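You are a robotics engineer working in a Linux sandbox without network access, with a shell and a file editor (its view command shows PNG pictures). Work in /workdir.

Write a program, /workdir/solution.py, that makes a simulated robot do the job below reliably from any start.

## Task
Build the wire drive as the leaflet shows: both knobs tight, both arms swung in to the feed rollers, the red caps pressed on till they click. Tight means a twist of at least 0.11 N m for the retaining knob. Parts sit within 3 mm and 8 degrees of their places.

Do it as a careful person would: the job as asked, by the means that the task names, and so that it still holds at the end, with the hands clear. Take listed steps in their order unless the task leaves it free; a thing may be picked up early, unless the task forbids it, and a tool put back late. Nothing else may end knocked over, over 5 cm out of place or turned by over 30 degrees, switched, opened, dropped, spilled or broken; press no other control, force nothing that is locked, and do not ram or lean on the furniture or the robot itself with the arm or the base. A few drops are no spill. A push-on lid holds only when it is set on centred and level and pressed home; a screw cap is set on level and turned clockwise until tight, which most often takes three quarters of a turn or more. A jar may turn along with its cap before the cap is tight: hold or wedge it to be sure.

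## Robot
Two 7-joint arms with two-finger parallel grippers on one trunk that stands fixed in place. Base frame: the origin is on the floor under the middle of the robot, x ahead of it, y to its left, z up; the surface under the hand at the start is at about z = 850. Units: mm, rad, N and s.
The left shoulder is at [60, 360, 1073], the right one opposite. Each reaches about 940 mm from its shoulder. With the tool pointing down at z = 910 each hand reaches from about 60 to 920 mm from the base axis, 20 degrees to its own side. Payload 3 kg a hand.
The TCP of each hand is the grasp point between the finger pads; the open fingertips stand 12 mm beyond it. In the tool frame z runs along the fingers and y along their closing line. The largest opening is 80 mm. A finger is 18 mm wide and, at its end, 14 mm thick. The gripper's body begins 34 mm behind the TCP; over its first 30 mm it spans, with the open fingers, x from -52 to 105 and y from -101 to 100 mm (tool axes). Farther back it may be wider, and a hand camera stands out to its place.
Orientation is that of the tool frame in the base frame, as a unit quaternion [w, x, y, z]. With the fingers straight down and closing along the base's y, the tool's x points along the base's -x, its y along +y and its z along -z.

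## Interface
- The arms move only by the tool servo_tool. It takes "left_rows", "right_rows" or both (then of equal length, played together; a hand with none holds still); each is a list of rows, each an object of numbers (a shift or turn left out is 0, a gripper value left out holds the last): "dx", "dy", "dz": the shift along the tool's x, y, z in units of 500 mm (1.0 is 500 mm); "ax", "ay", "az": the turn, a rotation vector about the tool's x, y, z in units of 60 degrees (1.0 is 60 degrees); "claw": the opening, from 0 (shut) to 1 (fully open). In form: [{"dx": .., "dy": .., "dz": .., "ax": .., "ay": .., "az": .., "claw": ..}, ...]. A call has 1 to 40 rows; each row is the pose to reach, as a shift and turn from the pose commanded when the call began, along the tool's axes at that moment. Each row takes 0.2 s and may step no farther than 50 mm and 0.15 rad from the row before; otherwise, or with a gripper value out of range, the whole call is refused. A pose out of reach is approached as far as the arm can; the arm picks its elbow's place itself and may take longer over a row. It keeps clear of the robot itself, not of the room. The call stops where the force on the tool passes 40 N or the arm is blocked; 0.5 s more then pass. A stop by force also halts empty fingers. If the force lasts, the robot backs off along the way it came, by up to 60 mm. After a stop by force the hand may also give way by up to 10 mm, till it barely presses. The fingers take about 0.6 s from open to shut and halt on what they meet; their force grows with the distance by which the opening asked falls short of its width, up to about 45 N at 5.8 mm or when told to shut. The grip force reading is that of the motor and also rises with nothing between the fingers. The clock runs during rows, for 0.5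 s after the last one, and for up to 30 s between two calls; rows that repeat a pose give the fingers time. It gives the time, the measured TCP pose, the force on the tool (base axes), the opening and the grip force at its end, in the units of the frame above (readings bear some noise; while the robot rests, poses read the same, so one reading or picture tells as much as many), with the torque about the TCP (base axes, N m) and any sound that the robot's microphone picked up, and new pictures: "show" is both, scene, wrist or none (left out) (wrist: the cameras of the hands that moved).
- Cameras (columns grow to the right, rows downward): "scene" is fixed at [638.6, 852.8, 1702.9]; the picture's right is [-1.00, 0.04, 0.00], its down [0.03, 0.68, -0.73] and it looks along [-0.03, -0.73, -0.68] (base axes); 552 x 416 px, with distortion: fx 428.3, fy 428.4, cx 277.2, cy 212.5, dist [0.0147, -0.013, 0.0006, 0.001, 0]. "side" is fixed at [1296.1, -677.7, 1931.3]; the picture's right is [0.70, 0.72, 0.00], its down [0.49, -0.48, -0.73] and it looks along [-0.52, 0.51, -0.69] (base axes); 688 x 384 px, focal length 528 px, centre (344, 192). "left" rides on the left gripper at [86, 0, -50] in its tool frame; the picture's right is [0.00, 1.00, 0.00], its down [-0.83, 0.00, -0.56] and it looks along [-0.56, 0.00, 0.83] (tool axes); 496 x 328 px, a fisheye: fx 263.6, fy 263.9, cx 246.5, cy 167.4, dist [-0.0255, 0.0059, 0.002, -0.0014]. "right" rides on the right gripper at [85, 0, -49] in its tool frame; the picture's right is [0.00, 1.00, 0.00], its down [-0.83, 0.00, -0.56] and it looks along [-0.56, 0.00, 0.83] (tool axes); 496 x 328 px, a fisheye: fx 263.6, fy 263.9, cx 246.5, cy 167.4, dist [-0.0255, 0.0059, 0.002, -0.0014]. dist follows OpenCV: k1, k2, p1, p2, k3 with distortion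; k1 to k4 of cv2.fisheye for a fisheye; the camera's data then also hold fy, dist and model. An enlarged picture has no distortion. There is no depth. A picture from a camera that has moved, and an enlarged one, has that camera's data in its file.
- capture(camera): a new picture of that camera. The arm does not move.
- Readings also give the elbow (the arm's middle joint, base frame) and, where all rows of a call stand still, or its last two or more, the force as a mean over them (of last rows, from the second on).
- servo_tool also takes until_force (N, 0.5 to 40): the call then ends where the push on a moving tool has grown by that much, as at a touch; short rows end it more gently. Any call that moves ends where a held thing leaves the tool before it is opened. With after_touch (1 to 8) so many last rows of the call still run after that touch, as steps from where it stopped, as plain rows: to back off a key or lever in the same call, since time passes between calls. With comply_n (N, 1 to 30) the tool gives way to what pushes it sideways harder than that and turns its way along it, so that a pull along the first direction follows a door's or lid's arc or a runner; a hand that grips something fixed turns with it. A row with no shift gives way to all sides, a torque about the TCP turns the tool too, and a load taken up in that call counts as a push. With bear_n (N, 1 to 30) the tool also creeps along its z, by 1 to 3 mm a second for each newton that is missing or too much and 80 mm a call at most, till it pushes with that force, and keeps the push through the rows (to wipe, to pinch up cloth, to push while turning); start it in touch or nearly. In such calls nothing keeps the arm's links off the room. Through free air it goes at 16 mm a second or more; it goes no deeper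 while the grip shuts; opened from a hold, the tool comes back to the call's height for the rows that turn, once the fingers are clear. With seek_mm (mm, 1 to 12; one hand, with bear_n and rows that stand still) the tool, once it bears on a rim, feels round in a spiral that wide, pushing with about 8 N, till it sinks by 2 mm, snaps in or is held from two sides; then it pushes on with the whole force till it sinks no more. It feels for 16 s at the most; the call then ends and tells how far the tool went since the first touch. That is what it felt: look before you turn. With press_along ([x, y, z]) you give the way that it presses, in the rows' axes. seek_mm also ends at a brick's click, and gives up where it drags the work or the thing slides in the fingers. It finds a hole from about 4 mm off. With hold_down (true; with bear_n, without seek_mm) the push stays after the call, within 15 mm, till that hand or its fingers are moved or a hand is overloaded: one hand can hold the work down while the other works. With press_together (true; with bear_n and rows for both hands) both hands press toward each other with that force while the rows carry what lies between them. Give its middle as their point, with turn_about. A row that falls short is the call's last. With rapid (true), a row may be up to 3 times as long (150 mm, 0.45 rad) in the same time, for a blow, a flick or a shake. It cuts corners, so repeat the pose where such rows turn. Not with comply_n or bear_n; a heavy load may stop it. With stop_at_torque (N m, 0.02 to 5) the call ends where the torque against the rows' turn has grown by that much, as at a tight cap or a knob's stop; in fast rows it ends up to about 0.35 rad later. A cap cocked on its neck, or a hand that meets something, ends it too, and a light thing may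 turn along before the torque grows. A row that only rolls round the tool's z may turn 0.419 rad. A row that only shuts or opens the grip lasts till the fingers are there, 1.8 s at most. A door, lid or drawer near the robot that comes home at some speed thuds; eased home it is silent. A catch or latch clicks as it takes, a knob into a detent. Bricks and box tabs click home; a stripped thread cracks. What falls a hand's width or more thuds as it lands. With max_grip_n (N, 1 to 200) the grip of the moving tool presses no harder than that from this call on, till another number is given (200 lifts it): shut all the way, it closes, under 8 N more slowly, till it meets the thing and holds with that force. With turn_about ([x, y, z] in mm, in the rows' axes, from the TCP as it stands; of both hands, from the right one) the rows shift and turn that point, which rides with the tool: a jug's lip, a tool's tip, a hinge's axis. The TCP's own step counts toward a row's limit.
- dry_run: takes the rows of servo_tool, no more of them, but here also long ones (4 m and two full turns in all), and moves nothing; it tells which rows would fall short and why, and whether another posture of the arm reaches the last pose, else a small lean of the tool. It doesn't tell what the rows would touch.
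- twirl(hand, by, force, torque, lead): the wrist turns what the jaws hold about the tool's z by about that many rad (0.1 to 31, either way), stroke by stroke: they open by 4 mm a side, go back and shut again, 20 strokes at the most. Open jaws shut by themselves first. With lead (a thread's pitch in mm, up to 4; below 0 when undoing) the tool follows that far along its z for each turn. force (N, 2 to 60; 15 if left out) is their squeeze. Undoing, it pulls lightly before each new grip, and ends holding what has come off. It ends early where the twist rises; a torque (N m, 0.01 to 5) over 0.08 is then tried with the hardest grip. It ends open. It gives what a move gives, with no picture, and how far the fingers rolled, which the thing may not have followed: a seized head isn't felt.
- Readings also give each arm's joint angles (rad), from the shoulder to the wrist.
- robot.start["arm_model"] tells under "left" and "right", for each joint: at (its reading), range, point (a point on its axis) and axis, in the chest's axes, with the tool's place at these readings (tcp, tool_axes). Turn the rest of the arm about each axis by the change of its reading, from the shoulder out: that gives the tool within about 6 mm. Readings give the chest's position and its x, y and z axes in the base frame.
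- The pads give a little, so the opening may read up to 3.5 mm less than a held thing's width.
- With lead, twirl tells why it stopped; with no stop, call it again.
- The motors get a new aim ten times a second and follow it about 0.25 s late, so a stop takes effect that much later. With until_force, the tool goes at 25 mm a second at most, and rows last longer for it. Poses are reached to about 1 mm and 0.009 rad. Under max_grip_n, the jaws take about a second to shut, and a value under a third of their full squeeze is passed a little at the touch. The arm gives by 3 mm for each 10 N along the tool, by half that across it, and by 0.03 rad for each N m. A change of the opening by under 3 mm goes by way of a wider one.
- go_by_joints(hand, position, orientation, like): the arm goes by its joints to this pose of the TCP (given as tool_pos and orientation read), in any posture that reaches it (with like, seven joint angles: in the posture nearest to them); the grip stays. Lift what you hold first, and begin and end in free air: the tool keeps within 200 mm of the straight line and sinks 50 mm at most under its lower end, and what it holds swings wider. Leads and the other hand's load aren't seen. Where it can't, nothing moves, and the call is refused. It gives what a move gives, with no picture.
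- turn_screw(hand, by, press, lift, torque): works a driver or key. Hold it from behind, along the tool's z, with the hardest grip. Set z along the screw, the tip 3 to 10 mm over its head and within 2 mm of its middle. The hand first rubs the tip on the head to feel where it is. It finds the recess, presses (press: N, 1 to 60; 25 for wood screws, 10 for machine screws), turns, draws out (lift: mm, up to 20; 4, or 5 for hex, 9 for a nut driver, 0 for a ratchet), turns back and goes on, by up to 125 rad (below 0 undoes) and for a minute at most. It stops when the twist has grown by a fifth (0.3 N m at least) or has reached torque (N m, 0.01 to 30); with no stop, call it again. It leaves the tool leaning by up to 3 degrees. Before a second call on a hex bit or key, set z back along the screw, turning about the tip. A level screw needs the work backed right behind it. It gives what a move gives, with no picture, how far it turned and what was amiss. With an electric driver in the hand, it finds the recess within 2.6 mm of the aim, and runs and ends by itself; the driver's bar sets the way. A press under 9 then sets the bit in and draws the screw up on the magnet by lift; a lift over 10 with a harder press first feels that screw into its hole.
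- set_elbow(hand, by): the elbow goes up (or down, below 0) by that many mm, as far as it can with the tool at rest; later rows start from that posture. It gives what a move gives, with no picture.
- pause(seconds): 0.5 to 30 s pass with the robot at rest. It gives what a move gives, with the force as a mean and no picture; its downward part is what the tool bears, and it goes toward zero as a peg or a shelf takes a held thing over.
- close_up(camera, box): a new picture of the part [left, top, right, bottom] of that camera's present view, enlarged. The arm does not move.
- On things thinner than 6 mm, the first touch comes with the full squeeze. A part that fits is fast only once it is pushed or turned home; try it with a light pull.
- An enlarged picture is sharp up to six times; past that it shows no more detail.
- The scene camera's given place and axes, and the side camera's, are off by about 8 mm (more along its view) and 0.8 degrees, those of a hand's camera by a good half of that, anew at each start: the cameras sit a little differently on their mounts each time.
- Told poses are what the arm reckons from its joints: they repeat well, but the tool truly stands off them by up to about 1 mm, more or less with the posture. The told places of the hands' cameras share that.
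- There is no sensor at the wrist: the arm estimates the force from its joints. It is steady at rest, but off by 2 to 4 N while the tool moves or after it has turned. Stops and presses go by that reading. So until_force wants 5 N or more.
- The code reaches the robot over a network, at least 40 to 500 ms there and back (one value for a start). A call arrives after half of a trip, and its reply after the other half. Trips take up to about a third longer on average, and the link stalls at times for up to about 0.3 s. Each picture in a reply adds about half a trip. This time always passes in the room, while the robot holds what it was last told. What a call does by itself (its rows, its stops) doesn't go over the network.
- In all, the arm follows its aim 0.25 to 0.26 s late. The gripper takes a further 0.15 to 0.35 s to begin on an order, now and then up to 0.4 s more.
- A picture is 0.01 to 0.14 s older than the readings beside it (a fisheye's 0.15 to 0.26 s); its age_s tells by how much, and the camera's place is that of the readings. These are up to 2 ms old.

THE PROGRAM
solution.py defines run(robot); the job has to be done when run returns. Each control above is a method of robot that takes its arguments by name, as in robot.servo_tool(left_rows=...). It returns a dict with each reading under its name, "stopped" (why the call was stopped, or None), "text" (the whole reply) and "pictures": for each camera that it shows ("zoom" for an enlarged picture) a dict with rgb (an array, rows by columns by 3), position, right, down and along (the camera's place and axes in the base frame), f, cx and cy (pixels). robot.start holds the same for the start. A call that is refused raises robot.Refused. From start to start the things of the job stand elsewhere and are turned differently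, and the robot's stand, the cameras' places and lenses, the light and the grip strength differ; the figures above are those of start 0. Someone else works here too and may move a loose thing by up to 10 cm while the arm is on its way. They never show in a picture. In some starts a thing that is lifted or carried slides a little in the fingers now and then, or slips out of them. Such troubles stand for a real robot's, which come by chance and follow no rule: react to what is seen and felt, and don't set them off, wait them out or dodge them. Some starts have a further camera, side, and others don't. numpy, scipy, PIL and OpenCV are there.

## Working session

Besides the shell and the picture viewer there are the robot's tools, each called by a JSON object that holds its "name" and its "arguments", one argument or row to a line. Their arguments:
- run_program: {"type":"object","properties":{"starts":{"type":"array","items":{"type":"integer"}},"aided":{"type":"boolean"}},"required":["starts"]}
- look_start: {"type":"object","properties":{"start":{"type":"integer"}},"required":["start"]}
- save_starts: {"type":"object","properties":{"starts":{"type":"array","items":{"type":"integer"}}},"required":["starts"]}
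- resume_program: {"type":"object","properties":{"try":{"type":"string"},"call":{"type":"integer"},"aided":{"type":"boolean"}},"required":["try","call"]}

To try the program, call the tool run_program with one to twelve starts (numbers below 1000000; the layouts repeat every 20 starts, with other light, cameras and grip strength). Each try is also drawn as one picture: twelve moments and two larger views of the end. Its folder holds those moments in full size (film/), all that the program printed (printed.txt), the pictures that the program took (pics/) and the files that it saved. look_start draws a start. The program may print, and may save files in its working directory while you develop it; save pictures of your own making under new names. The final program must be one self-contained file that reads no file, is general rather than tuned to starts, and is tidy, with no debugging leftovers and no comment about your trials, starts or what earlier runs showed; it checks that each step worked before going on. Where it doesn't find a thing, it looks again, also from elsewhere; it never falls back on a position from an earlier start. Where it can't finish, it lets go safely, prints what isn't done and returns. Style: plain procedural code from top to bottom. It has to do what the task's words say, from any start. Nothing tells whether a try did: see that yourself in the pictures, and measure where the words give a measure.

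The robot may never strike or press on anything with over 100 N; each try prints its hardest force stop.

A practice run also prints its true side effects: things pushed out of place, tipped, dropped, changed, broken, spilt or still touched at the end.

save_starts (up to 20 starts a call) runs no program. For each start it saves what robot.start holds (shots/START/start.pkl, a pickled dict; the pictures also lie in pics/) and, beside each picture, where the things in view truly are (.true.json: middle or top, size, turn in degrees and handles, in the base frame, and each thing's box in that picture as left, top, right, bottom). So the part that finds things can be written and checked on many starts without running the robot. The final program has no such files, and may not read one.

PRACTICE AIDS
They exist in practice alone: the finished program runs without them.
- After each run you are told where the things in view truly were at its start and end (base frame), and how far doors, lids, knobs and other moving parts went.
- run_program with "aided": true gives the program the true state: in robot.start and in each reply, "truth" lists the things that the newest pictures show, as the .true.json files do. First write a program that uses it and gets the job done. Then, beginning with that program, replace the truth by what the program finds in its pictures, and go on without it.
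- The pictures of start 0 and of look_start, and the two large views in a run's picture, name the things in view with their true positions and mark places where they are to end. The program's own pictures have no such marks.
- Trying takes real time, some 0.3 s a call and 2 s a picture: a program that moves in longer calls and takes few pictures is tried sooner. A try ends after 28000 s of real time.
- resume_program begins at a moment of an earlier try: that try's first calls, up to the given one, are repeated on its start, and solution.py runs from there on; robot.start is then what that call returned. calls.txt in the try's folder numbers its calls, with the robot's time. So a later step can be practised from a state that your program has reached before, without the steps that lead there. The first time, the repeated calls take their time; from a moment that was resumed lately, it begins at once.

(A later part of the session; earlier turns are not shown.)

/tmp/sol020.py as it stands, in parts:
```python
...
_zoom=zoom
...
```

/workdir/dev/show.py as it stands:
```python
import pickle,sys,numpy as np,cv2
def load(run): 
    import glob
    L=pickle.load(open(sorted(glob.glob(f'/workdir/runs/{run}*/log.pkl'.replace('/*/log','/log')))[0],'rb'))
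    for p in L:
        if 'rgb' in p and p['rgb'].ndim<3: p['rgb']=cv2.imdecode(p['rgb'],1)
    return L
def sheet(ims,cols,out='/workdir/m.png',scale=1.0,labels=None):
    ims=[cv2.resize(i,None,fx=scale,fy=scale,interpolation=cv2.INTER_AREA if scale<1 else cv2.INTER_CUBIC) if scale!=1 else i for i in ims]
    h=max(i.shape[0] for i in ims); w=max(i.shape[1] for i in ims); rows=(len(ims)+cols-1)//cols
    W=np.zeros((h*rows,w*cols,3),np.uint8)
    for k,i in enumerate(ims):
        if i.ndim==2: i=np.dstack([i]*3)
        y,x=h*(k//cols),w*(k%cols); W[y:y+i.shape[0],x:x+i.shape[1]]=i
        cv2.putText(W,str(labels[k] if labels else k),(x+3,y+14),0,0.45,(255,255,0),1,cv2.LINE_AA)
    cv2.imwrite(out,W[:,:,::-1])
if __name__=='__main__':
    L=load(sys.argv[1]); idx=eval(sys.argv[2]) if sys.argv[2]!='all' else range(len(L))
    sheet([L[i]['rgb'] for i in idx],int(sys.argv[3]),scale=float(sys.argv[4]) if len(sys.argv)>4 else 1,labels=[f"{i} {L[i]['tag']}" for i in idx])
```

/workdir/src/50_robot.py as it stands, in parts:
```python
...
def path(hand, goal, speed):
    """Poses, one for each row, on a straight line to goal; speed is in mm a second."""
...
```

{"name": "run_program", "arguments": {
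  "starts": [200,201,202,203,204,205,206,207,208]
}}

```text
start 200: the program ran to its end; ended at 1208 s after 606 calls; force stops 0; side effects: none; picture: runs/032_start200/film.png
truly, at the start (base frame, mm): middle wire guide middle [648.0, -311.0, 881.0], turned 83.0 degrees; inlet wire guide middle [422.0, 250.0, 865.0], turned 157.0 degrees; drive pinion middle [433.0, 137.0, 860.0], turned 95.0 degrees; gear wheel middle [477.0, 354.0, 871.0], turned 130.0 degrees; feed roller middle [435.0, 61.0, 856.0], turned 95.0 degrees; pressure arm middle [667.0, 326.0, 878.0], turned -78.0 degrees; gear wheel middle [576.0, 380.0, 871.0], turned 1.0 degrees; feed roller middle [526.0, -231.0, 872.0], turned 90.0 degrees; pressure arm middle [431.0, -98.0, 862.0], turned 49.0 degrees; retaining knob middle [607.0, -180.0, 859.0], turned 76.0 degrees; pivot cap middle [509.0, 222.0, 874.0], turned 52.0 degrees; retaining knob middle [625.0, -259.0, 875.0], turned -58.0 degrees; pivot cap middle [615.0, -140.0, 858.0], turned 93.0 degrees; roller board middle [575.0, -295.0, 858.0], turned -90.0 degrees; wire drive housing middle [575.0, 10.0, 890.0], turned -90.0 degrees; gear board middle [575.0, 315.0, 858.0], turned -90.0 degrees
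truly, at the end (base frame, mm): middle wire guide middle [562.0, 17.0, 915.0], turned 90.0 degrees; inlet wire guide middle [562.0, 96.0, 915.0], turned -90.0 degrees; drive pinion middle [526.0, 17.0, 910.0], turned 127.0 degrees; gear wheel middle [543.0, 53.0, 905.0], turned 76.0 degrees; feed roller middle [543.0, 53.0, 916.0], turned 27.0 degrees; pressure arm middle [591.0, 72.0, 912.0], turned -118.0 degrees; gear wheel middle [543.0, -19.0, 905.0], turned -43.0 degrees; feed roller middle [543.0, -19.0, 916.0], turned 55.0 degrees; pressure arm middle [590.0, -39.0, 912.0], turned 117.0 degrees; retaining knob middle [543.0, 53.0, 931.0], turned 166.0 degrees; pivot cap middle [604.0, -65.0, 931.0], turned 9.0 degrees; retaining knob middle [543.0, -19.0, 931.0], turned -28.0 degrees; pivot cap middle [604.0, 99.0, 931.0], turned -13.0 degrees; emergency stop knob middle [340.0, 633.0, 932.0], slid to 0.0 (shut 0.0, open 7.0); axis far button middle [285.0, 712.0, 910.0], slid to -0.0 (shut 0.0, open 4.0); axis home button middle [285.0, 762.0, 910.0], slid to -0.0 (shut 0.0, open 4.0)
truly, parts that move: emergency stop knob slides from 0 (shut) to 7 (open) mm: 0 at the start, 0 to 0 on the way, 0 at the end; axis far button slides from 0 (shut) to 4 (open) mm: -0 at the start, -0 to -0 on the way, -0 at the end; axis home button slides from 0 (shut) to 4 (open) mm: -0 at the start, -0 to -0 on the way, -0 at the end; axis carriage slides from 0 (shut) to 1300 (open) mm: 0 at the start, 0 to 0 on the way, 0 at the end
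first gear: the gear is no longer where it was
The wire drive is built.

start 201: the program ran to its end; ended at 1596 s after 668 calls; force stops 0; side effects: none; picture: runs/032_start201/film.png
truly, at the start (base frame, mm): middle wire guide middle [581.0, -258.0, 865.0], turned 102.0 degrees; inlet wire guide middle [534.0, 306.0, 881.0], turned 103.0 degrees; drive pinion middle [472.0, 319.0, 869.0], turned -1.0 degrees; gear wheel middle [433.0, 19.0, 855.0], turned -29.0 degrees; feed roller middle [451.0, -159.0, 856.0], turned 49.0 degrees; pressure arm middle [638.0, 302.0, 878.0], turned 125.0 degrees; gear wheel middle [451.0, 228.0, 868.0], turned 19.0 degrees; feed roller middle [599.0, -496.0, 872.0], turned 149.0 degrees; pressure arm middle [665.0, -411.0, 878.0], turned -44.0 degrees; retaining knob middle [546.0, -430.0, 875.0], turned -90.0 degrees; pivot cap middle [611.0, 73.0, 858.0], turned -45.0 degrees; retaining knob middle [574.0, -366.0, 875.0], turned 145.0 degrees; pivot cap middle [444.0, -423.0, 860.0], turned -89.0 degrees; wire drive housing middle [575.0, -90.0, 890.0], turned -90.0 degrees; gear board middle [589.0, 236.0, 858.0], turned -74.0 degrees; roller board middle [586.0, -400.0, 858.0], turned -91.0 degrees
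truly, at the end (base frame, mm): middle wire guide middle [561.0, -83.0, 915.0], turned -90.0 degrees; inlet wire guide middle [562.0, -4.0, 915.0], turned -90.0 degrees; drive pinion middle [525.0, -83.0, 910.0], turned 25.0 degrees; gear wheel middle [543.0, -47.0, 905.0], turned 41.0 degrees; feed roller middle [543.0, -47.0, 916.0], turned -18.0 degrees; pressure arm middle [590.0, -27.0, 912.0], turned -118.0 degrees; gear wheel middle [543.0, -119.0, 905.0], turned 102.0 degrees; feed roller middle [542.0, -119.0, 916.0], turned 140.0 degrees; pressure arm middle [590.0, -139.0, 912.0], turned 118.0 degrees; retaining knob middle [543.0, -119.0, 931.0], turned -56.0 degrees; pivot cap middle [604.0, -1.0, 931.0], turned -8.0 degrees; retaining knob middle [543.0, -47.0, 931.0], turned -177.0 degrees; pivot cap middle [603.0, -165.0, 931.0], turned -58.0 degrees; emergency stop knob middle [340.0, 533.0, 932.0], slid to 0.0 (shut 0.0, open 7.0); axis far button middle [285.0, 612.0, 910.0], slid to -0.0 (shut 0.0, open 4.0); axis home button middle [285.0, 662.0, 910.0], slid to -0.0 (shut 0.0, open 4.0)
truly, parts that move: emergency stop knob slides from 0 (shut) to 7 (open) mm: 0 at the start, 0 to 0 on the way, 0 at the end; axis far button slides from 0 (shut) to 4 (open) mm: -0 at the start, -0 to -0 on the way, -0 at the end; axis home button slides from 0 (shut) to 4 (open) mm: -0 at the start, -0 to -0 on the way, -0 at the end; axis carriage slides from 0 (shut) to 1300 (open) mm: 0 at the start, 0 to 0 on the way, 0 at the end
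inlet guide: the inlet guide is no longer where it was
The wire drive is built.

start 202: the program ran to its end; ended at 1269 s after 566 calls; force stops 0; side effects: none; picture: runs/032_start202/film.png
truly, at the start (base frame, mm): middle wire guide middle [589.0, -465.0, 865.0], turned 161.0 degrees; inlet wire guide middle [704.0, 265.0, 881.0], turned 23.0 degrees; drive pinion middle [495.0, 256.0, 870.0], turned 102.0 degrees; gear wheel middle [587.0, 134.0, 855.0], turned 118.0 degrees; feed roller middle [646.0, -426.0, 872.0], turned -85.0 degrees; pressure arm middle [520.0, 162.0, 877.0], turned -116.0 degrees; gear wheel middle [482.0, -14.0, 855.0], turned 172.0 degrees; feed roller middle [589.0, -243.0, 872.0], turned -98.0 degrees; pressure arm middle [621.0, -333.0, 878.0], turned 83.0 degrees; retaining knob middle [508.0, -124.0, 859.0], turned -164.0 degrees; pivot cap middle [716.0, 188.0, 874.0], turned -104.0 degrees; retaining knob middle [529.0, -245.0, 875.0], turned -34.0 degrees; pivot cap middle [563.0, -194.0, 858.0], turned -180.0 degrees; roller board middle [581.0, -332.0, 858.0], turned -91.0 degrees; wire drive housing middle [625.0, -40.0, 890.0], turned -90.0 degrees; gear board middle [633.0, 277.0, 858.0], turned -85.0 degrees
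truly, at the end (base frame, mm): middle wire guide middle [612.0, -33.0, 915.0], turned -90.0 degrees; inlet wire guide middle [612.0, 46.0, 915.0], turned -90.0 degrees; drive pinion middle [576.0, -33.0, 910.0], turned -74.0 degrees; gear wheel middle [593.0, 3.0, 905.0], turned -47.0 degrees; feed roller middle [593.0, -69.0, 916.0], turned -109.0 degrees; pressure arm middle [640.0, 23.0, 912.0], turned -117.0 degrees; gear wheel middle [593.0, -69.0, 905.0], turned 107.0 degrees; feed roller middle [593.0, 3.0, 916.0], turned -119.0 degrees; pressure arm middle [641.0, -89.0, 912.0], turned 117.0 degrees; retaining knob middle [593.0, 3.0, 931.0], turned -166.0 degrees; pivot cap middle [654.0, 49.0, 931.0], turned -94.0 degrees; retaining knob middle [593.0, -69.0, 931.0], turned -28.0 degrees; pivot cap middle [654.0, -115.0, 931.0], turned 78.0 degrees; emergency stop knob middle [390.0, 584.0, 932.0], slid to 0.0 (shut 0.0, open 7.0); axis far button middle [335.0, 662.0, 910.0], slid to -0.0 (shut 0.0, open 4.0); axis home button middle [335.0, 712.0, 910.0], slid to -0.0 (shut 0.0, open 4.0)
truly, parts that move: emergency stop knob slides from 0 (shut) to 7 (open) mm: 0 at the start, 0 to 0 on the way, 0 at the end; axis carriage slides from 0 (shut) to 1300 (open) mm: 0 at the start, 0 to 0 on the way, 0 at the end; axis far button slides from 0 (shut) to 4 (open) mm: -0 at the start, -0 to -0 on the way, -0 at the end; axis home button slides from 0 (shut) to 4 (open) mm: -0 at the start, -0 to -0 on the way, -0 at the end
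The wire drive is built.

start 203: the program ran to its end; ended at 1466 s after 695 calls; force stops 0; side effects: none; picture: runs/032_start203/film.png
truly, at the start (base frame, mm): middle wire guide middle [491.0, -142.0, 865.0], turned -76.0 degrees; inlet wire guide middle [508.0, 161.0, 865.0], turned 56.0 degrees; drive pinion middle [700.0, 351.0, 876.0], turned -76.0 degrees; gear wheel middle [607.0, 192.0, 855.0], turned -149.0 degrees; feed roller middle [550.0, -306.0, 872.0], turned -41.0 degrees; pressure arm middle [609.0, 449.0, 871.0], turned -74.0 degrees; gear wheel middle [712.0, 242.0, 871.0], turned 166.0 degrees; feed roller middle [606.0, -375.0, 872.0], turned -173.0 degrees; pressure arm middle [708.0, -262.0, 878.0], turned -93.0 degrees; retaining knob middle [711.0, -153.0, 859.0], turned -142.0 degrees; pivot cap middle [467.0, 189.0, 858.0], turned -131.0 degrees; retaining knob middle [545.0, -432.0, 859.0], turned -3.0 degrees; pivot cap middle [569.0, -257.0, 874.0], turned 83.0 degrees; roller board middle [620.0, -298.0, 858.0], turned -93.0 degrees; gear board middle [628.0, 323.0, 858.0], turned -89.0 degrees; wire drive housing middle [625.0, 10.0, 890.0], turned -90.0 degrees
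truly, at the end (base frame, mm): middle wire guide middle [611.0, 17.0, 915.0], turned 90.0 degrees; inlet wire guide middle [612.0, 96.0, 915.0], turned -90.0 degrees; drive pinion middle [575.0, 17.0, 910.0], turned -66.0 degrees; gear wheel middle [593.0, 53.0, 905.0], turned -144.0 degrees; feed roller middle [593.0, 53.0, 916.0], turned 77.0 degrees; pressure arm middle [640.0, 73.0, 912.0], turned -118.0 degrees; gear wheel middle [593.0, -19.0, 905.0], turned 137.0 degrees; feed roller middle [592.0, -19.0, 916.0], turned 163.0 degrees; pressure arm middle [640.0, -39.0, 912.0], turned 118.0 degrees; retaining knob middle [593.0, 53.0, 931.0], turned -151.0 degrees; pivot cap middle [654.0, 99.0, 931.0], turned -49.0 degrees; retaining knob middle [593.0, -19.0, 931.0], turned 59.0 degrees; pivot cap middle [654.0, -65.0, 931.0], turned 96.0 degrees; emergency stop knob middle [390.0, 633.0, 932.0], slid to 0.0 (shut 0.0, open 7.0); axis far button middle [335.0, 712.0, 910.0], slid to -0.0 (shut 0.0, open 4.0); axis home button middle [335.0, 762.0, 910.0], slid to -0.0 (shut 0.0, open 4.0)
truly, parts that move: emergency stop knob slides from 0 (shut) to 7 (open) mm: 0 at the start, 0 to 0 on the way, 0 at the end; axis far button slides from 0 (shut) to 4 (open) mm: -0 at the start, -0 to -0 on the way, -0 at the end; axis carriage slides from 0 (shut) to 1300 (open) mm: 0 at the start, 0 to 0 on the way, 0 at the end; axis home button slides from 0 (shut) to 4 (open) mm: -0 at the start, -0 to -0 on the way, -0 at the end
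The wire drive is built.

start 204: the program ran to its end; ended at 1083 s after 486 calls; force stops 0; side effects: none; picture: runs/032_start204/film.png
truly, at the start (base frame, mm): middle wire guide middle [479.0, -108.0, 865.0], turned -156.0 degrees; inlet wire guide middle [562.0, 461.0, 881.0], turned 148.0 degrees; drive pinion middle [521.0, 265.0, 876.0], turned -162.0 degrees; gear wheel middle [614.0, 297.0, 871.0], turned 169.0 degrees; feed roller middle [594.0, -367.0, 856.0], turned -130.0 degrees; pressure arm middle [645.0, 413.0, 878.0], turned -67.0 degrees; gear wheel middle [488.0, 482.0, 863.0], turned -173.0 degrees; feed roller middle [572.0, -236.0, 872.0], turned 98.0 degrees; pressure arm middle [444.0, -276.0, 875.0], turned -178.0 degrees; retaining knob middle [438.0, -192.0, 862.0], turned 29.0 degrees; pivot cap middle [460.0, 196.0, 858.0], turned 40.0 degrees; retaining knob middle [658.0, -110.0, 859.0], turned -106.0 degrees; pivot cap middle [658.0, -279.0, 874.0], turned 166.0 degrees; gear board middle [608.0, 368.0, 858.0], turned -87.0 degrees; roller board middle [583.0, -245.0, 858.0], turned -89.0 degrees; hollow metal block middle [842.0, -59.0, 906.0], turned -90.0 degrees
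truly, at the end (base frame, mm): middle wire guide middle [561.0, 67.0, 915.0], turned 90.0 degrees; inlet wire guide middle [561.0, 146.0, 915.0], turned -90.0 degrees; drive pinion middle [526.0, 67.0, 910.0], turned -137.0 degrees; gear wheel middle [543.0, 103.0, 905.0], turned 134.0 degrees; feed roller middle [543.0, 31.0, 916.0], turned 20.0 degrees; pressure arm middle [645.0, 413.0, 878.0], turned -67.0 degrees; gear wheel middle [543.0, 31.0, 905.0], turned 30.0 degrees; feed roller middle [542.0, 103.0, 916.0], turned 65.0 degrees; pressure arm middle [444.0, -276.0, 875.0], turned -178.0 degrees; retaining knob middle [434.0, -197.0, 862.0], turned 29.0 degrees; pivot cap middle [460.0, 196.0, 858.0], turned 40.0 degrees; retaining knob middle [543.0, 103.0, 931.0], turned -21.0 degrees; pivot cap middle [658.0, -279.0, 874.0], turned 166.0 degrees; emergency stop knob middle [340.0, 684.0, 932.0], slid to 0.0 (shut 0.0, open 7.0); axis far button middle [285.0, 762.0, 910.0], slid to -0.0 (shut 0.0, open 4.0); axis home button middle [285.0, 812.0, 910.0], slid to -0.0 (shut 0.0, open 4.0)
truly, parts that move: emergency stop knob slides from 0 (shut) to 7 (open) mm: 0 at the start, 0 to 0 on the way, 0 at the end; axis far button slides from 0 (shut) to 4 (open) mm: -0 at the start, -0 to -0 on the way, -0 at the end; axis home button slides from 0 (shut) to 4 (open) mm: -0 at the start, -0 to -0 on the way, -0 at the end; axis carriage slides from 0 (shut) to 1300 (open) mm: 0 at the start, 0 to 0 on the way, 0 at the end
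second knob: there is no place to put the knob down
second knob: there is no place to put the knob down
second knob: there is no place to put the knob down
second knob: there is no place to put the knob down
second knob: there is no place to put the knob down
second knob: there is no place to put the knob down
second knob: there is no place to put the knob down
second knob: there is no place to put the knob down
second knob: there is no place to put the knob down
second knob: there is no place to put the knob down
second knob: there is no place to put the knob down
second knob: there is no place to put the knob down
second knob: there is no place to put the knob down
second knob: there is no place to put the knob down
second knob: there is no place to put the knob down
second knob: there is no place to put the knob down
second knob: there is no place to put the knob down
second knob: there is no place to put the knob down
second knob: there is no place to put the knob down
second knob: there is no place to put the knob down
Stopped: the second knob could not be fitted. Not done: second knob, first arm, second arm, first cap, second cap

start 205: the program ran to its end; ended at 1579 s after 759 calls; force stops 0; side effects: none; picture: runs/032_start205/film.png
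truly, at the start (base frame, mm): middle wire guide middle [565.0, -53.0, 865.0], turned 110.0 degrees; inlet wire guide middle [684.0, 281.0, 881.0], turned 144.0 degrees; drive pinion middle [628.0, 193.0, 860.0], turned -117.0 degrees; gear wheel middle [539.0, 279.0, 867.0], turned -78.0 degrees; feed roller middle [643.0, -153.0, 856.0], turned -163.0 degrees; pressure arm middle [770.0, 335.0, 878.0], turned 119.0 degrees; gear wheel middle [564.0, 438.0, 855.0], turned -89.0 degrees; feed roller middle [634.0, -313.0, 872.0], turned -37.0 degrees; pressure arm middle [727.0, -339.0, 878.0], turned -10.0 degrees; retaining knob middle [504.0, -364.0, 859.0], turned 153.0 degrees; pivot cap middle [685.0, 196.0, 858.0], turned -167.0 degrees; retaining knob middle [736.0, -443.0, 859.0], turned 104.0 degrees; pivot cap middle [755.0, -145.0, 858.0], turned 57.0 degrees; gear board middle [675.0, 315.0, 858.0], turned -90.0 degrees; roller board middle [688.0, -299.0, 858.0], turned -91.0 degrees; wire drive housing middle [675.0, 10.0, 890.0], turned -90.0 degrees
truly, at the end (base frame, mm): middle wire guide middle [662.0, 17.0, 915.0], turned 92.0 degrees; inlet wire guide middle [662.0, 96.0, 915.0], turned -90.0 degrees; drive pinion middle [626.0, 17.0, 910.0], turned -76.0 degrees; gear wheel middle [643.0, 53.0, 905.0], turned -169.0 degrees; feed roller middle [642.0, 53.0, 916.0], turned -156.0 degrees; pressure arm middle [690.0, 73.0, 912.0], turned -118.0 degrees; gear wheel middle [643.0, -19.0, 905.0], turned -103.0 degrees; feed roller middle [643.0, -19.0, 916.0], turned -58.0 degrees; pressure arm middle [690.0, -39.0, 912.0], turned 118.0 degrees; retaining knob middle [643.0, 53.0, 931.0], turned 118.0 degrees; pivot cap middle [704.0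, 99.0, 931.0], turned -129.0 degrees; retaining knob middle [643.0, -19.0, 931.0], turned -66.0 degrees; pivot cap middle [704.0, -65.0, 931.0], turned 122.0 degrees; emergency stop knob middle [440.0, 633.0, 932.0], slid to 0.0 (shut 0.0, open 7.0); axis far button middle [385.0, 712.0, 910.0], slid to -0.0 (shut 0.0, open 4.0); axis home button middle [385.0, 762.0, 910.0], slid to -0.0 (shut 0.0, open 4.0)
truly, parts that move: emergency stop knob slides from 0 (shut) to 7 (open) mm: 0 at the start, 0 to 0 on the way, 0 at the end; axis far button slides from 0 (shut) to 4 (open) mm: -0 at the start, -0 to -0 on the way, -0 at the end; axis home button slides from 0 (shut) to 4 (open) mm: -0 at the start, -0 to -0 on the way, -0 at the end; axis carriage slides from 0 (shut) to 1300 (open) mm: 0 at the start, 0 to 0 on the way, 0 at the end
middle guide: the middle guide is not in the fingers
The wire drive is built.

start 206: the program ran to its end; ended at 1518 s after 737 calls; force stops 0; side effects: none; picture: runs/032_start206/film.png
truly, at the start (base frame, mm): middle wire guide middle [503.0, -240.0, 863.0], turned -103.0 degrees; inlet wire guide middle [536.0, 145.0, 865.0], turned -145.0 degrees; drive pinion middle [543.0, 1.0, 860.0], turned -97.0 degrees; gear wheel middle [562.0, 226.0, 869.0], turned 83.0 degrees; feed roller middle [643.0, -409.0, 865.0], turned 105.0 degrees; pressure arm middle [634.0, 398.0, 878.0], turned -116.0 degrees; gear wheel middle [768.0, 327.0, 871.0], turned -48.0 degrees; feed roller middle [549.0, -147.0, 856.0], turned -57.0 degrees; pressure arm middle [661.0, -240.0, 878.0], turned 142.0 degrees; retaining knob middle [613.0, -161.0, 859.0], turned 31.0 degrees; pivot cap middle [768.0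, 232.0, 858.0], turned 117.0 degrees; retaining knob middle [712.0, -439.0, 859.0], turned 28.0 degrees; pivot cap middle [725.0, -314.0, 874.0], turned 159.0 degrees; wire drive housing middle [675.0, 10.0, 890.0], turned -90.0 degrees; gear board middle [676.0, 339.0, 858.0], turned -86.0 degrees; roller board middle [675.0, -295.0, 858.0], turned -90.0 degrees
truly, at the end (base frame, mm): middle wire guide middle [661.0, 17.0, 915.0], turned 90.0 degrees; inlet wire guide middle [662.0, 96.0, 915.0], turned -89.0 degrees; drive pinion middle [625.0, 17.0, 910.0], turned -86.0 degrees; gear wheel middle [643.0, 53.0, 905.0], turned -77.0 degrees; feed roller middle [642.0, -19.0, 916.0], turned 115.0 degrees; pressure arm middle [690.0, 72.0, 912.0], turned -117.0 degrees; gear wheel middle [642.0, -19.0, 905.0], turned -84.0 degrees; feed roller middle [642.0, 53.0, 916.0], turned -35.0 degrees; pressure arm middle [690.0, -39.0, 912.0], turned 117.0 degrees; retaining knob middle [642.0, 53.0, 931.0], turned 70.0 degrees; pivot cap middle [704.0, 98.0, 931.0], turned 153.0 degrees; retaining knob middle [642.0, -19.0, 931.0], turned 88.0 degrees; pivot cap middle [703.0, -66.0, 931.0], turned 178.0 degrees; emergency stop knob middle [440.0, 633.0, 932.0], slid to 0.0 (shut 0.0, open 7.0); axis far button middle [385.0, 712.0, 910.0], slid to -0.0 (shut 0.0, open 4.0); axis home button middle [385.0, 762.0, 910.0], slid to -0.0 (shut 0.0, open 4.0)
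truly, parts that move: emergency stop knob slides from 0 (shut) to 7 (open) mm: 0 at the start, 0 to 0 on the way, 0 at the end; axis far button slides from 0 (shut) to 4 (open) mm: -0 at the start, -0 to -0 on the way, -0 at the end; axis home button slides from 0 (shut) to 4 (open) mm: -0 at the start, -0 to -0 on the way, -0 at the end; axis carriage slides from 0 (shut) to 1300 (open) mm: 0 at the start, 0 to 0 on the way, 0 at the end
first knob: the knob is no longer where it was
The wire drive is built.

start 207: the program ran to its end; ended at 1429 s after 671 calls; force stops 0; side effects: none; picture: runs/032_start207/film.png
truly, at the start (base frame, mm): middle wire guide middle [577.0, -308.0, 881.0], turned 34.0 degrees; inlet wire guide middle [447.0, 432.0, 869.0], turned -135.0 degrees; drive pinion middle [659.0, 185.0, 860.0], turned -29.0 degrees; gear wheel middle [679.0, 415.0, 865.0], turned -57.0 degrees; feed roller middle [525.0, -260.0, 872.0], turned -77.0 degrees; pressure arm middle [707.0, 303.0, 878.0], turned 169.0 degrees; gear wheel middle [529.0, 288.0, 871.0], turned 128.0 degrees; feed roller middle [512.0, -330.0, 867.0], turned 126.0 degrees; pressure arm middle [713.0, -309.0, 878.0], turned 133.0 degrees; retaining knob middle [720.0, -171.0, 859.0], turned 158.0 degrees; pivot cap middle [511.0, 186.0, 858.0], turned 112.0 degrees; retaining knob middle [642.0, -300.0, 875.0], turned 80.0 degrees; pivot cap middle [678.0, -379.0, 874.0], turned -133.0 degrees; gear board middle [615.0, 309.0, 858.0], turned -94.0 degrees; roller board middle [650.0, -321.0, 858.0], turned -91.0 degrees; wire drive housing middle [625.0, 10.0, 890.0], turned -90.0 degrees
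truly, at the end (base frame, mm): middle wire guide middle [611.0, 17.0, 915.0], turned 91.0 degrees; inlet wire guide middle [612.0, 96.0, 915.0], turned -90.0 degrees; drive pinion middle [575.0, 17.0, 910.0], turned 22.0 degrees; gear wheel middle [592.0, -19.0, 905.0], turned -44.0 degrees; feed roller middle [592.0, 53.0, 916.0], turned -119.0 degrees; pressure arm middle [639.0, 72.0, 912.0], turned -118.0 degrees; gear wheel middle [592.0, 53.0, 905.0], turned 96.0 degrees; feed roller middle [592.0, -19.0, 916.0], turned -128.0 degrees; pressure arm middle [640.0, -39.0, 912.0], turned 117.0 degrees; retaining knob middle [592.0, 53.0, 931.0], turned -177.0 degrees; pivot cap middle [653.0, 99.0, 931.0], turned -43.0 degrees; retaining knob middle [592.0, -19.0, 931.0], turned 114.0 degrees; pivot cap middle [653.0, -65.0, 931.0], turned -98.0 degrees; emergency stop knob middle [390.0, 633.0, 932.0], slid to 0.0 (shut 0.0, open 7.0); axis far button middle [335.0, 712.0, 910.0], slid to -0.0 (shut 0.0, open 4.0); axis home button middle [335.0, 762.0, 910.0], slid to -0.0 (shut 0.0, open 4.0)
truly, parts that move: emergency stop knob slides from 0 (shut) to 7 (open) mm: 0 at the start, 0 to 0 on the way, 0 at the end; axis far button slides from 0 (shut) to 4 (open) mm: -0 at the start, -0 to -0 on the way, -0 at the end; axis home button slides from 0 (shut) to 4 (open) mm: -0 at the start, -0 to -0 on the way, -0 at the end; axis carriage slides from 0 (shut) to 1300 (open) mm: 0 at the start, 0 to 0 on the way, 0 at the end
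The wire drive is built.

start 208: the program ran to its end; ended at 1332 s after 632 calls; force stops 0; side effects: none; picture: runs/032_start208/film.png
truly, at the start (base frame, mm): middle wire guide middle [713.0, -112.0, 865.0], turned -21.0 degrees; inlet wire guide middle [588.0, 385.0, 881.0], turned -176.0 degrees; drive pinion middle [578.0, 230.0, 860.0], turned -59.0 degrees; gear wheel middle [650.0, 250.0, 868.0], turned -38.0 degrees; feed roller middle [643.0, -352.0, 867.0], turned 7.0 degrees; pressure arm middle [669.0, 371.0, 878.0], turned 61.0 degrees; gear wheel middle [720.0, 277.0, 871.0], turned 11.0 degrees; feed roller middle [577.0, -146.0, 872.0], turned 16.0 degrees; pressure arm middle [758.0, -210.0, 878.0], turned 167.0 degrees; retaining knob middle [535.0, -362.0, 864.0], turned 160.0 degrees; pivot cap middle [688.0, 483.0, 858.0], turned 115.0 degrees; retaining knob middle [722.0, -362.0, 859.0], turned 81.0 degrees; pivot cap middle [549.0, -295.0, 874.0], turned -21.0 degrees; wire drive housing middle [675.0, 60.0, 890.0], turned -90.0 degrees; gear board middle [703.0, 356.0, 858.0], turned -89.0 degrees; roller board middle [675.0, -245.0, 858.0], turned -90.0 degrees
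truly, at the end (base frame, mm): middle wire guide middle [662.0, 67.0, 915.0], turned 89.0 degrees; inlet wire guide middle [662.0, 146.0, 915.0], turned -90.0 degrees; drive pinion middle [626.0, 67.0, 910.0], turned -26.0 degrees; gear wheel middle [643.0, 103.0, 905.0], turned -36.0 degrees; feed roller middle [642.0, 31.0, 916.0], turned 21.0 degrees; pressure arm middle [690.0, 123.0, 912.0], turned -118.0 degrees; gear wheel middle [643.0, 31.0, 905.0], turned -14.0 degrees; feed roller middle [643.0, 103.0, 916.0], turned 34.0 degrees; pressure arm middle [690.0, 11.0, 912.0], turned 117.0 degrees; retaining knob middle [642.0, 31.0, 931.0], turned -175.0 degrees; pivot cap middle [704.0, 149.0, 931.0], turned 134.0 degrees; retaining knob middle [643.0, 103.0, 931.0], turned 161.0 degrees; pivot cap middle [703.0, -15.0, 931.0], turned -6.0 degrees; emergency stop knob middle [440.0, 683.0, 932.0], slid to 0.0 (shut 0.0, open 7.0); axis far button middle [385.0, 762.0, 910.0], slid to -0.0 (shut 0.0, open 4.0); axis home button middle [385.0, 812.0, 910.0], slid to -0.0 (shut 0.0, open 4.0)
truly, parts that move: emergency stop knob slides from 0 (shut) to 7 (open) mm: 0 at the start, 0 to 0 on the way, 0 at the end; axis carriage slides from 0 (shut) to 1300 (open) mm: 0 at the start, 0 to 0 on the way, 0 at the end; axis far button slides from 0 (shut) to 4 (open) mm: -0 at the start, -0 to -0 on the way, -0 at the end; axis home button slides from 0 (shut) to 4 (open) mm: -0 at the start, -0 to -0 on the way, -0 at the end
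The wire drive is built.
```

```bash
cd /workdir; ls runs/032_start204 runs/032_start204/film; ls runs/032_start204/pics | tail -60 | grep png | tr '\n' ' '; tail -75 runs/032_start204/calls.txt | tr '\n' ';'; cat dev/hooks.py | head -120
```

```text
runs/032_start204:
calls.txt
film
film.png
pics
printed.txt
solution.py

runs/032_start204/film:
00_0s.png
01_44s.png
02_71s.png
03_117s.png
04_168s.png
05_255s.png
06_323s.png
07_446s.png
08_617s.png
09_835s.png
10_951s.png
11_1083s.png
435_zoom.png 436_zoom.png 444_zoom.png 450_zoom.png 456_zoom.png 461_zoom.png 463_zoom.png 466_zoom.png 469_zoom.png 472_zoom.png 480_zoom.png 482_zoom.png 484_zoom.png 486_zoom.png 488_zoom.png 490_zoom.png 492_zoom.png 494_zoom.png 496_zoom.png 498_zoom.png 500_zoom.png 502_zoom.png 505_zoom.png 507_zoom.png 510_zoom.png 513_zoom.png 516_zoom.png 519_zoom.png 522_zoom.png 525_zoom.png 412 923.2 s servo_tool;413 923.6 s close_up;414 927.0 s servo_tool;415 928.3 s servo_tool;416 928.7 s close_up;417 932.8 s servo_tool;418 934.1 s servo_tool;419 934.4 s close_up;420 946.1 s servo_tool;421 948.0 s servo_tool;422 948.4 s close_up;423 950.6 s servo_tool;424 951.9 s servo_tool;425 953.2 s servo_tool;426 955.5 s servo_tool;427 957.3 s servo_tool;428 959.5 s servo_tool;429 959.9 s close_up;430 963.1 s servo_tool;431 963.6 s close_up;432 966.9 s servo_tool;433 967.2 s close_up;434 970.4 s servo_tool;435 970.8 s close_up;436 974.0 s servo_tool;437 974.4 s close_up;438 977.6 s servo_tool;439 978.0 s close_up;440 981.2 s servo_tool;441 981.5 s close_up;442 984.7 s servo_tool;443 985.1 s close_up;444 988.4 s servo_tool;445 988.8 s close_up;446 992.0 s servo_tool;447 992.4 s close_up;448 995.5 s servo_tool;449 996.1 s close_up;450 999.2 s servo_tool;451 999.7 s close_up;452 1002.9 s servo_tool;453 1003.3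 s close_up;454 1006.6 s servo_tool;455 1007.0 s close_up;456 1009.4 s servo_tool;457 1010.5 s servo_tool;458 1010.8 s close_up;459 1012.7 s servo_tool;460 1014.0 s servo_tool;461 1014.4 s close_up;462 1016.2 s servo_tool;463 1017.5 s servo_tool;464 1017.9 s close_up;465 1019.8 s servo_tool;466 1020.9 s servo_tool;467 1021.2 s close_up;468 1023.1 s servo_tool;469 1024.2 s servo_tool;470 1024.5 s close_up;471 1026.3 s servo_tool;472 1027.5 s servo_tool;473 1027.8 s close_up;474 1033.9 s servo_tool;475 1039.2 s servo_tool;476 1044.5 s servo_tool;477 1049.7 s servo_tool;478 1055.0 s servo_tool;479 1060.3 s servo_tool;480 1065.6 s servo_tool;481 1070.9 s servo_tool;482 1073.3 s servo_tool;483 1075.3 s servo_tool;484 1077.4 s servo_tool;485 1079.7 s servo_tool;486 1083.2 s servo_tool;# ---- development hooks (not part of the final program)
import pickle, time, traceback, resource
LOG=[]; TRUTH=[]; T0=time.time()
np.set_printoptions(precision=2,suppress=True,linewidth=200)
def force(hand): return np.array(bot['reading'][hand+'_contact_force'])
_call=call
def call(name,**k):
    bot['calls']=bot.get('calls',0)+1
    r=_call(name,**k)
    bot['truth']=r.get('truth')
    return r
def logged(p,hand):
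    q=dict(p,tag=bot.get('tag',''),truth=bot['truth'],hand=hand,gap=gap(hand),call=bot['calls'])
    q['rgb']=cv2.imencode('.jpg',p['rgb'],[cv2.IMWRITE_JPEG_QUALITY,97,cv2.IMWRITE_JPEG_SAMPLING_FACTOR,cv2.IMWRITE_JPEG_SAMPLING_FACTOR_444])[1].ravel()
    LOG.append(q); p['log']=q; return p
_zoom=zoom
def zoom(hand,point,radius): return logged(_zoom(hand,point,radius),hand)
_mosaic=mosaic
def mosaic(hand,point,radius):
    p=_mosaic(hand,point,radius); del LOG[-4:]; p.pop('log'); return logged(p,hand)
def save(**more):
    pickle.dump(LOG+[dict(things=TRUTH,start=bot['robot'].start,mount=bot['mount'],world=world,calls=bot['calls'],reading={k:v for k,v in bot['reading'].items() if k!='pictures'},tag='end',**more)],open('log.pkl','wb'))
def restore(robot):
    import base64
    S=pickle.loads(base64.b64decode(STATE)); first=robot.start
    robot.start=dict(S['start'],**{k:v for k,v in first.items() if k not in('pictures',)})
    bot.update(robot=robot,reading=first if 'left_tool_pos' in first else S['reading'],lens=S['start']['pictures'],mount=S['mount'],calls=S['calls'],truth=None,heard=''); world.update(S['world'])
```

```bash
cd /workdir && python3 - <<'E'
import sys; sys.path.insert(0,'dev')
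import cv2, numpy as np
from show import sheet
ims=[cv2.resize(cv2.imread(f'runs/032_start204/pics/{n}_zoom.png')[...,::-1],(400,400)) for n in (463,466,469,472,480,482,484,486)]
sheet(ims,4,labels=[str(n) for n in (463,466,469,472,480,482,484,486)])
E
cat dev/t_full.py
```

```text
# ---- development wrapper: traces the steps into trace.txt and keeps snapshots for resuming
import copy
SNAP={}; TR=open('trace.txt','w')
def say(*a):
    print(f"[{bot.get('calls',0):4d} {bot['reading'].get('time_s',0):5.0f}s]",*a,file=TR,flush=True)
def rel(p): return np.round(np.asarray(p)-world['housing'][:3,3],1)
def pose_s(T):
    return f"{np.round(T[:3,3],1)} tilt {angle(T[:3,2],[0,0,1]):.0f} yaw {heading(T[:3,0]):.0f}"
def traced(name,after=None,tag=None):
    f=globals()[name]
    def g(*a,**k):
        old=bot.get('tag',''); bot['tag']=tag or name; t0=time.process_time(); n0=len(LOG)
        try: r=f(*a,**k)
        except Trouble as e:
            say(f'   {name} TROUBLE: {e}',f'pics {n0}..{len(LOG)-1}'); raise
        finally: bot['tag']=old
        dt=time.process_time()-t0
        if after: say(f'   {name}:',after(r,*a,**k),(f'cpu {dt:.0f}s' if dt>4 else '')+(f' #{n0}..{len(LOG)-1}' if len(LOG)>n0+1 else f' #{n0}' if len(LOG)>n0 else ''))
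        return r
    globals()[name]=g
_best_of=best_of
def best_of(shape,starts,pic,weight,count=4):
    T,share=_best_of(shape,starts,pic,weight,count); bot['share']=share
    pic['log']['fit']=([k for k in SHAPES if SHAPES[k] is shape]+[s['name']+' marks' for s in SITES if s['marks'] is shape])[0],T; return T,share
_move_housing=move_housing
def move_housing(T):
    if bot.get('tag')=='measure_site':
        bot['hmove'].append(np.round(apply(T,bot['site']['seat'][:3,3])[:2],2)); LOG[-1].setdefault('fit',('housing',T))
    else: say('   HOUSING MOVED',pose_s(T))
    _move_housing(T)
_measure_site=measure_site
def measure_site(hand,site):
    bot['hmove']=[np.round(seat_of(site)[:2,3],2)]; bot['site']=site; _measure_site(hand,site)
_play=play
def play(hand,poses,opening=None,**o):
    r=_play(hand,poses,opening,**o)
    if ('until_force' in o or 'bear_n' in o or r['stopped']) and (r['stopped'] or bot.get('tag')!='take_hold'):
        h=world['held']
        say('      play',*o.values(),'->',np.round(tool(hand)[:3,3],1),'aim z',np.round(poses[-1][2,3],1),'F',np.round(force(hand),1),'part',np.round((tool(hand)@h['P'])[:3,3],2) if h else '',
            '|',str(r['stopped']).replace('the force on the tool changed by as much','force').split('): ')[-1][:60])
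    return r
_call2=call
def call(name,**k):
    r=_call2(name,**k)
    if name=='twirl': say('      twirl',k['by'],'->',np.round(tool(k['hand'])[:3,3],1),str(r['stopped'])[:40],[l for l in r['text'].splitlines() if 'roll' in l][:1])
    if any('leant' in l for l in r['text'].splitlines()): say('      LEANT',[l for l in r['text'].splitlines() if 'leant' in l])
    if any(l.startswith('heard') for l in r['text'].splitlines()): say('      HEARD',[l for l in r['text'].splitlines() if l.startswith('heard')])
    return r
def loose_s(): return '; '.join(f"{p['kind']} {rel(middle_of(p)).round().astype(int)} t{angle(p['T'][:3,2],[0,0,1]):.0f} m{p['merit']:.0f}" for p in world['loose'])
traced('find_housing',lambda r,*a:pose_s(r))
traced('calibrate',lambda r,h,*a:h+' '+str(np.round(world['housing'][:3,3],2))+f" yaw {heading(world['housing'][:3,0]):.2f}")
traced('survey',lambda r,*a:f"{len(world['boards'])} boards; "+loose_s())
traced('look_around',lambda r,*a:loose_s())
def _ins(r,part,site):
    if r: LOG[-1]['fit']=LOG[-2]['fit']=(r['kind'],r['T'])
    return 'None' if r is None else pose_s(r['T'])+f" share {r['share']:.2f} moved {norm(middle_of(r)-middle_of(part)):.1f}"
traced('inspect',_ins)
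traced('plan_pick',lambda r,part,site:r and f"{r[0]} lean {angle((part['T']@r[1])[:3,2],[0,0,-1]):.0f} yaw {heading(-(part['T']@r[1])[:3,0]):.0f} width {r[2]} open {r[3]} inhand tilt {angle(inv(r[1])[:3,2],[0,0,-1]):.0f}")
traced('take_hold',lambda r,*a:f"gap {gap(world['held']['hand'])} share {bot['share']:.2f} P {np.round(world['held']['P'][:3,3],1)} axis {np.round(world['held']['P'][:3,2],2)}")
traced('measure_held',lambda r:f"share {bot['share']:.2f} P {np.round(world['held']['P'][:3,3],2)} axis {np.round(world['held']['P'][:3,2],2)}")
traced('measure_site',lambda r,*a:f"share {bot['share']:.2f} seat {' '.join(map(str,bot['hmove']))}")
traced('on_pin',lambda r,h,s:f"share {bot['share']:.2f} "+('None' if r is None else f"at {np.round(r[:2,3],2)} height {height_of(r,s):.2f} yaw {heading(r[:3,0]):.1f}"))
traced('plan_drop',lambda r,h,s,P,w:f"at {rel(r[:3,3]).round()} lean {angle(r[:3,2],[0,0,-1]):.0f} part tilt {angle((r@P)[:3,2],[0,0,1]):.0f}")
traced('put_down',lambda r,*a:'')
traced('make_room',lambda r,p:r)
traced('put_on',None)
_unwind=unwind
def unwind(hand,goal):
    say('      UNWIND',hand,joints(hand),np.round(tool(hand)[:3,3]),'->',np.round(goal[:3,3])); _unwind(hand,goal)
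_make_for=make_for
def make_for(hand,goal,*a,**k):
    r=_make_for(hand,goal,*a,**k)
    if not r: say('      SHORT',hand,joints(hand),np.round(tool(hand)[:3,3]),'->',np.round(goal[:3,3]),[l[-110:] for l in bot['reading']['text'].splitlines() if 'out of reach' in l])
    return r
traced('work_home',None)
traced('recover',lambda r,s:'')
_fit_part=fit_part
def fit_part(site):
    if 'STATE' in globals() and [s['name'] for s in SITES].index(site['name'])<len(world['fitted']): return
    SNAP.setdefault(site['name'],copy.deepcopy(dict(world=world,mount=bot['mount'],calls=bot['calls'],reading={k:v for k,v in bot['reading'].items() if k!='pictures'})))
    say('==',site['name']); save(snap=SNAP); _fit_part(site)
_run=run
def run(robot):
    try:
        if 'STATE' in globals():
            restore(robot); g=globals(); g['connect']=g['get_bearings']=g['start_afresh']=lambda *a:None
            keep=g['survey']
            def once(*a): g['survey']=keep
            g['survey']=once
        _run(robot)
    except Exception:
        traceback.print_exc(); say(traceback.format_exc())
    say('end; real',round(time.time()-T0),'cpu',round(time.process_time()),'rss MB',resource.getrusage(resource.RUSAGE_SELF).ru_maxrss//1024)
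    save(snap=SNAP)
```

View /workdir/m.png

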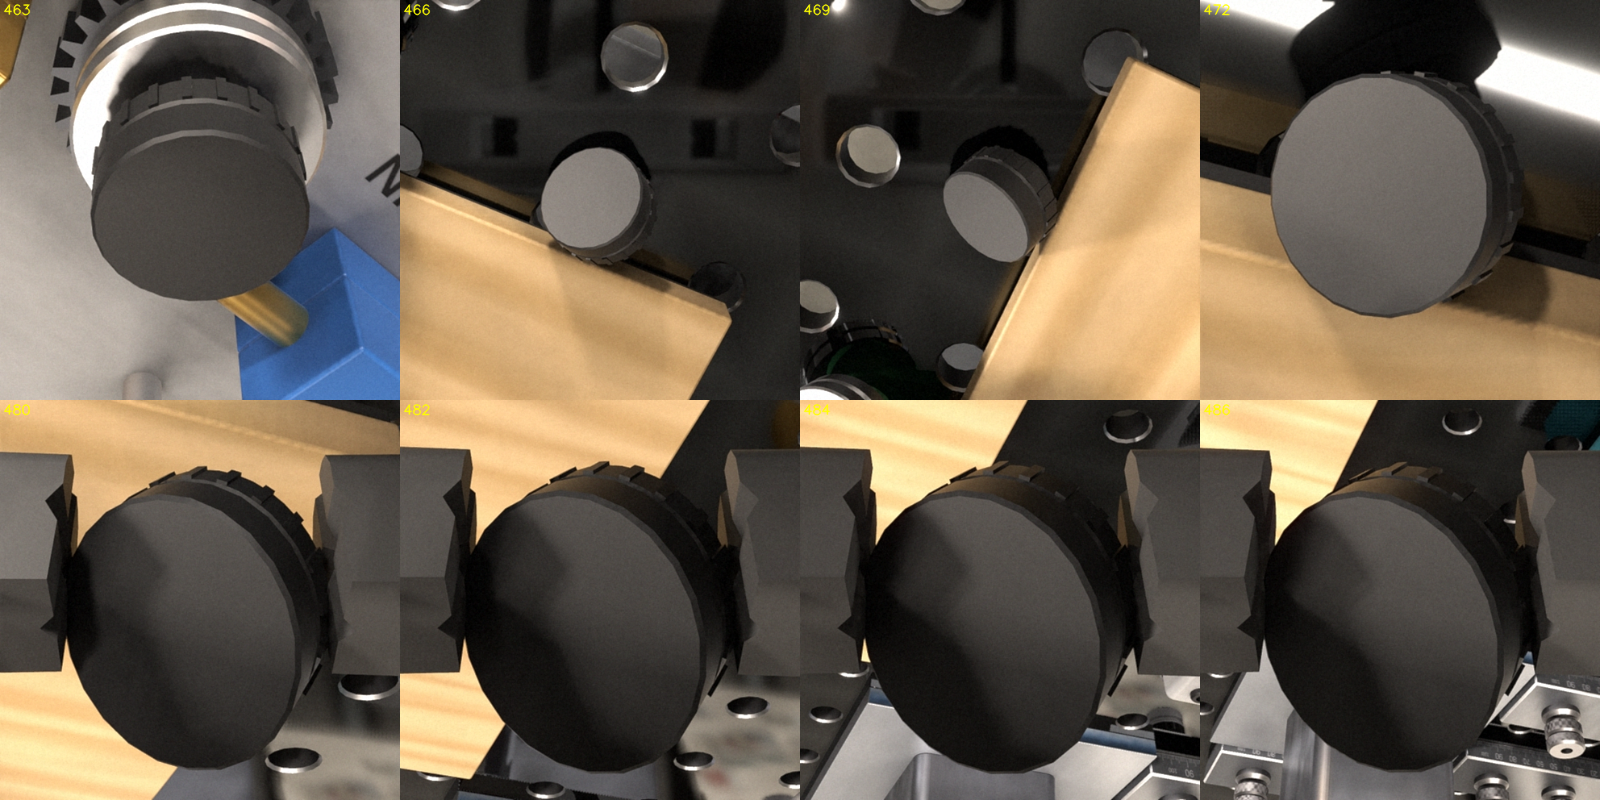

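```bash
cd /workdir && for r in 031_start164 029_start124; do grep -A22 "== second knob" runs/$r/trace.txt | cut -c1-170 | grep -v "twirl\|on_pin"; echo; done; cat runs/032_start204/pics/472_zoom.json; cat runs/032_start204/pics/480_zoom.json
```

```text
[ 390   743s] == second knob
[ 394   750s]    inspect: [ 441.5 -187.7  856.3] tilt 44 yaw -7 share 0.50 moved 0.7  #114..115
[ 394   750s]    plan_pick: right lean 15 yaw -180 width 29.83867334540281 open 43.83867334540281 inhand tilt 53 cpu 4s
[ 403   771s]    take_hold: gap 28.5 share 0.51 P [ 6.5 -6.5  9.9] axis [-0.57  0.57 -0.6 ]  #116
[ 405   773s]    measure_held: share 0.58 P [ 5.68 -6.6  10.23] axis [-0.57  0.57 -0.6 ]  #117
[ 405   773s]    plan_drop: at [  12. -260.  -17.] lean 48 part tilt 91 
[ 410   785s]    measure_held: share 0.66 P [ 5.61 -7.28 10.46] axis [-0.54  0.61 -0.58]  #118
[ 411   788s]       play 6 -> [ 574.1 -194.7  883.1] aim z 883.0 F [-1.9  0.1  0.8] part [ 560.51 -195.95  880.33] | None
[ 413   791s]    put_down:   #118
[ 418   800s]    inspect: [ 560.5 -195.8  880. ] tilt 90 yaw 102 share 0.64 moved 0.4  #119..120
[ 418   800s]    plan_pick: right lean 48 yaw 12 width 28 open 42 inhand tilt 42 
[ 426   814s]    take_hold: gap 27.3 share 0.72 P [ 7.7  0.  14.5] axis [-0.67 -0.02 -0.74]  #121
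[ 428   816s]    measure_held: share 0.73 P [ 9.03 -0.19 13.41] axis [-0.67 -0.   -0.74]  #122
[ 428   816s]    plan_drop: at [   8. -260.  -16.] lean 33 part tilt 9 
[ 432   825s]    measure_held: share 0.69 P [ 8.97 -0.22 13.41] axis [-0.67 -0.   -0.74]  #123
[ 433   828s]       play 6 -> [ 570.2 -194.6  883.9] aim z 883.6 F [-0.4  0.4 -1.4] part [ 570.14 -194.86  867.77] | None
[ 435   831s]    put_down:   #123
[ 441   840s]    inspect: [ 570.3 -194.9  866.1] tilt 0 yaw -4 share 0.62 moved 2.2  #124..125
[ 441   840s]    plan_pick: right lean 0 yaw -24 width 28 open 42 inhand tilt 0 
[ 449   853s]    take_hold: gap 26.7 share 0.74 P [ 0.   0.  22.8] axis [-0. -0. -1.]  #126
[ 451   855s]    measure_held: share 0.57 P [-0.18 -0.24 22.54] axis [-0. -0. -1.]  #127
[ 455   860s]    measure_held: share 0.67 P [-0.06 -0.23 22.48] axis [-0. -0. -1.]  #128
[ 457   861s]    measure_held: share 0.65 P [-0.06 -0.23 22.47] axis [-0. -0. -1.]  #129

[ 415   800s] == second knob
[ 422   810s]    inspect: [ 441.4 -187.7  856.2] tilt 44 yaw -6 share 0.47 moved 0.5  #115..116
[ 422   810s]    plan_pick: right lean 15 yaw 180 width 29.860252834195578 open 43.86025283419558 inhand tilt 53 cpu 6s
[ 432   836s]    take_hold: gap 28.7 share 0.56 P [ 6.5 -6.5  9.9] axis [-0.58  0.56 -0.59]  #117
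[ 434   838s]    measure_held: share 0.59 P [ 4.9  -6.88 10.25] axis [-0.56  0.58 -0.59]  #118
[ 434   838s]    plan_drop: at [  11. -261.  -17.] lean 48 part tilt 91 
[ 439   850s]    measure_held: share 0.68 P [ 4.69 -6.84 10.4 ] axis [-0.56  0.58 -0.59]  #119
[ 440   853s]       play 6 -> [ 573.7 -193.7  883.7] aim z 883.7 F [-0.4  2.  -1.2] part [ 560.92 -194.94  880.22] | None
[ 442   857s]    put_down:   #119
[ 448   866s]    inspect: [ 560.4 -194.6  880. ] tilt 90 yaw 99 share 0.63 moved 0.7  #120..121
[ 448   866s]    plan_pick: right lean 48 yaw 9 width 28 open 42 inhand tilt 42 
[ 457   882s]    take_hold: gap 26.9 share 0.74 P [ 7.7  0.  14.5] axis [-0.67 -0.01 -0.74]  #122
[ 459   884s]    measure_held: share 0.75 P [ 8.79 -0.04 14.06] axis [-0.67 -0.01 -0.74]  #123
[ 459   884s]    plan_drop: at [   7. -260.  -16.] lean 33 part tilt 9 
[ 463   894s]    measure_held: share 0.73 P [ 8.75 -0.09 14.08] axis [-0.67 -0.01 -0.74]  #124
[ 464   897s]       play 6 -> [ 570.1 -193.2  884.5] aim z 884.0 F [ 0.1  0.6 -1.2] part [ 570.4  -193.26  867.93] | None
[ 466   900s]    put_down:   #124
[ 472   910s]    inspect: [ 571.  -193.   866.1] tilt 0 yaw -14 share 0.54 moved 2.2  #125..126
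[ 472   910s]    plan_pick: right lean 0 yaw -24 width 28 open 42 inhand tilt 0 
[ 480   923s]    take_hold: gap 26.6 share 0.73 P [-0.   0.  22.8] axis [-0.  0. -1.]  #127
[ 482   925s]    measure_held: share 0.63 P [-0.08 -0.23 23.34] axis [-0.  0. -1.]  #128
[ 486   931s]    measure_held: share 0.58 P [-0.02 -0.22 23.3 ] axis [-0.  0. -1.]  #129
[ 488   933s]    measure_held: share 0.59 P [ 0.08 -0.22 23.22] axis [-0.  0. -1.]  #130

{"position": [351.0, -225.6, 955.3], "right": [-0.3403, 0.9403, 0.0023], "down": [0.7794, 0.2806, 0.5602], "along": [0.5261, 0.1925, -0.8284], "f": 1232.8, "cx": 227.4, "cy": 30.0, "age_s": 0.218}{"position": [350.1, -225.9, 960.5], "right": [-0.3393, 0.9406, -0.0047], "down": [0.7805, 0.2843, 0.5568], "along": [0.5251, 0.1853, -0.8306], "f": 960.1, "cx": 229.8, "cy": -215.0, "age_s": 0.228}
```

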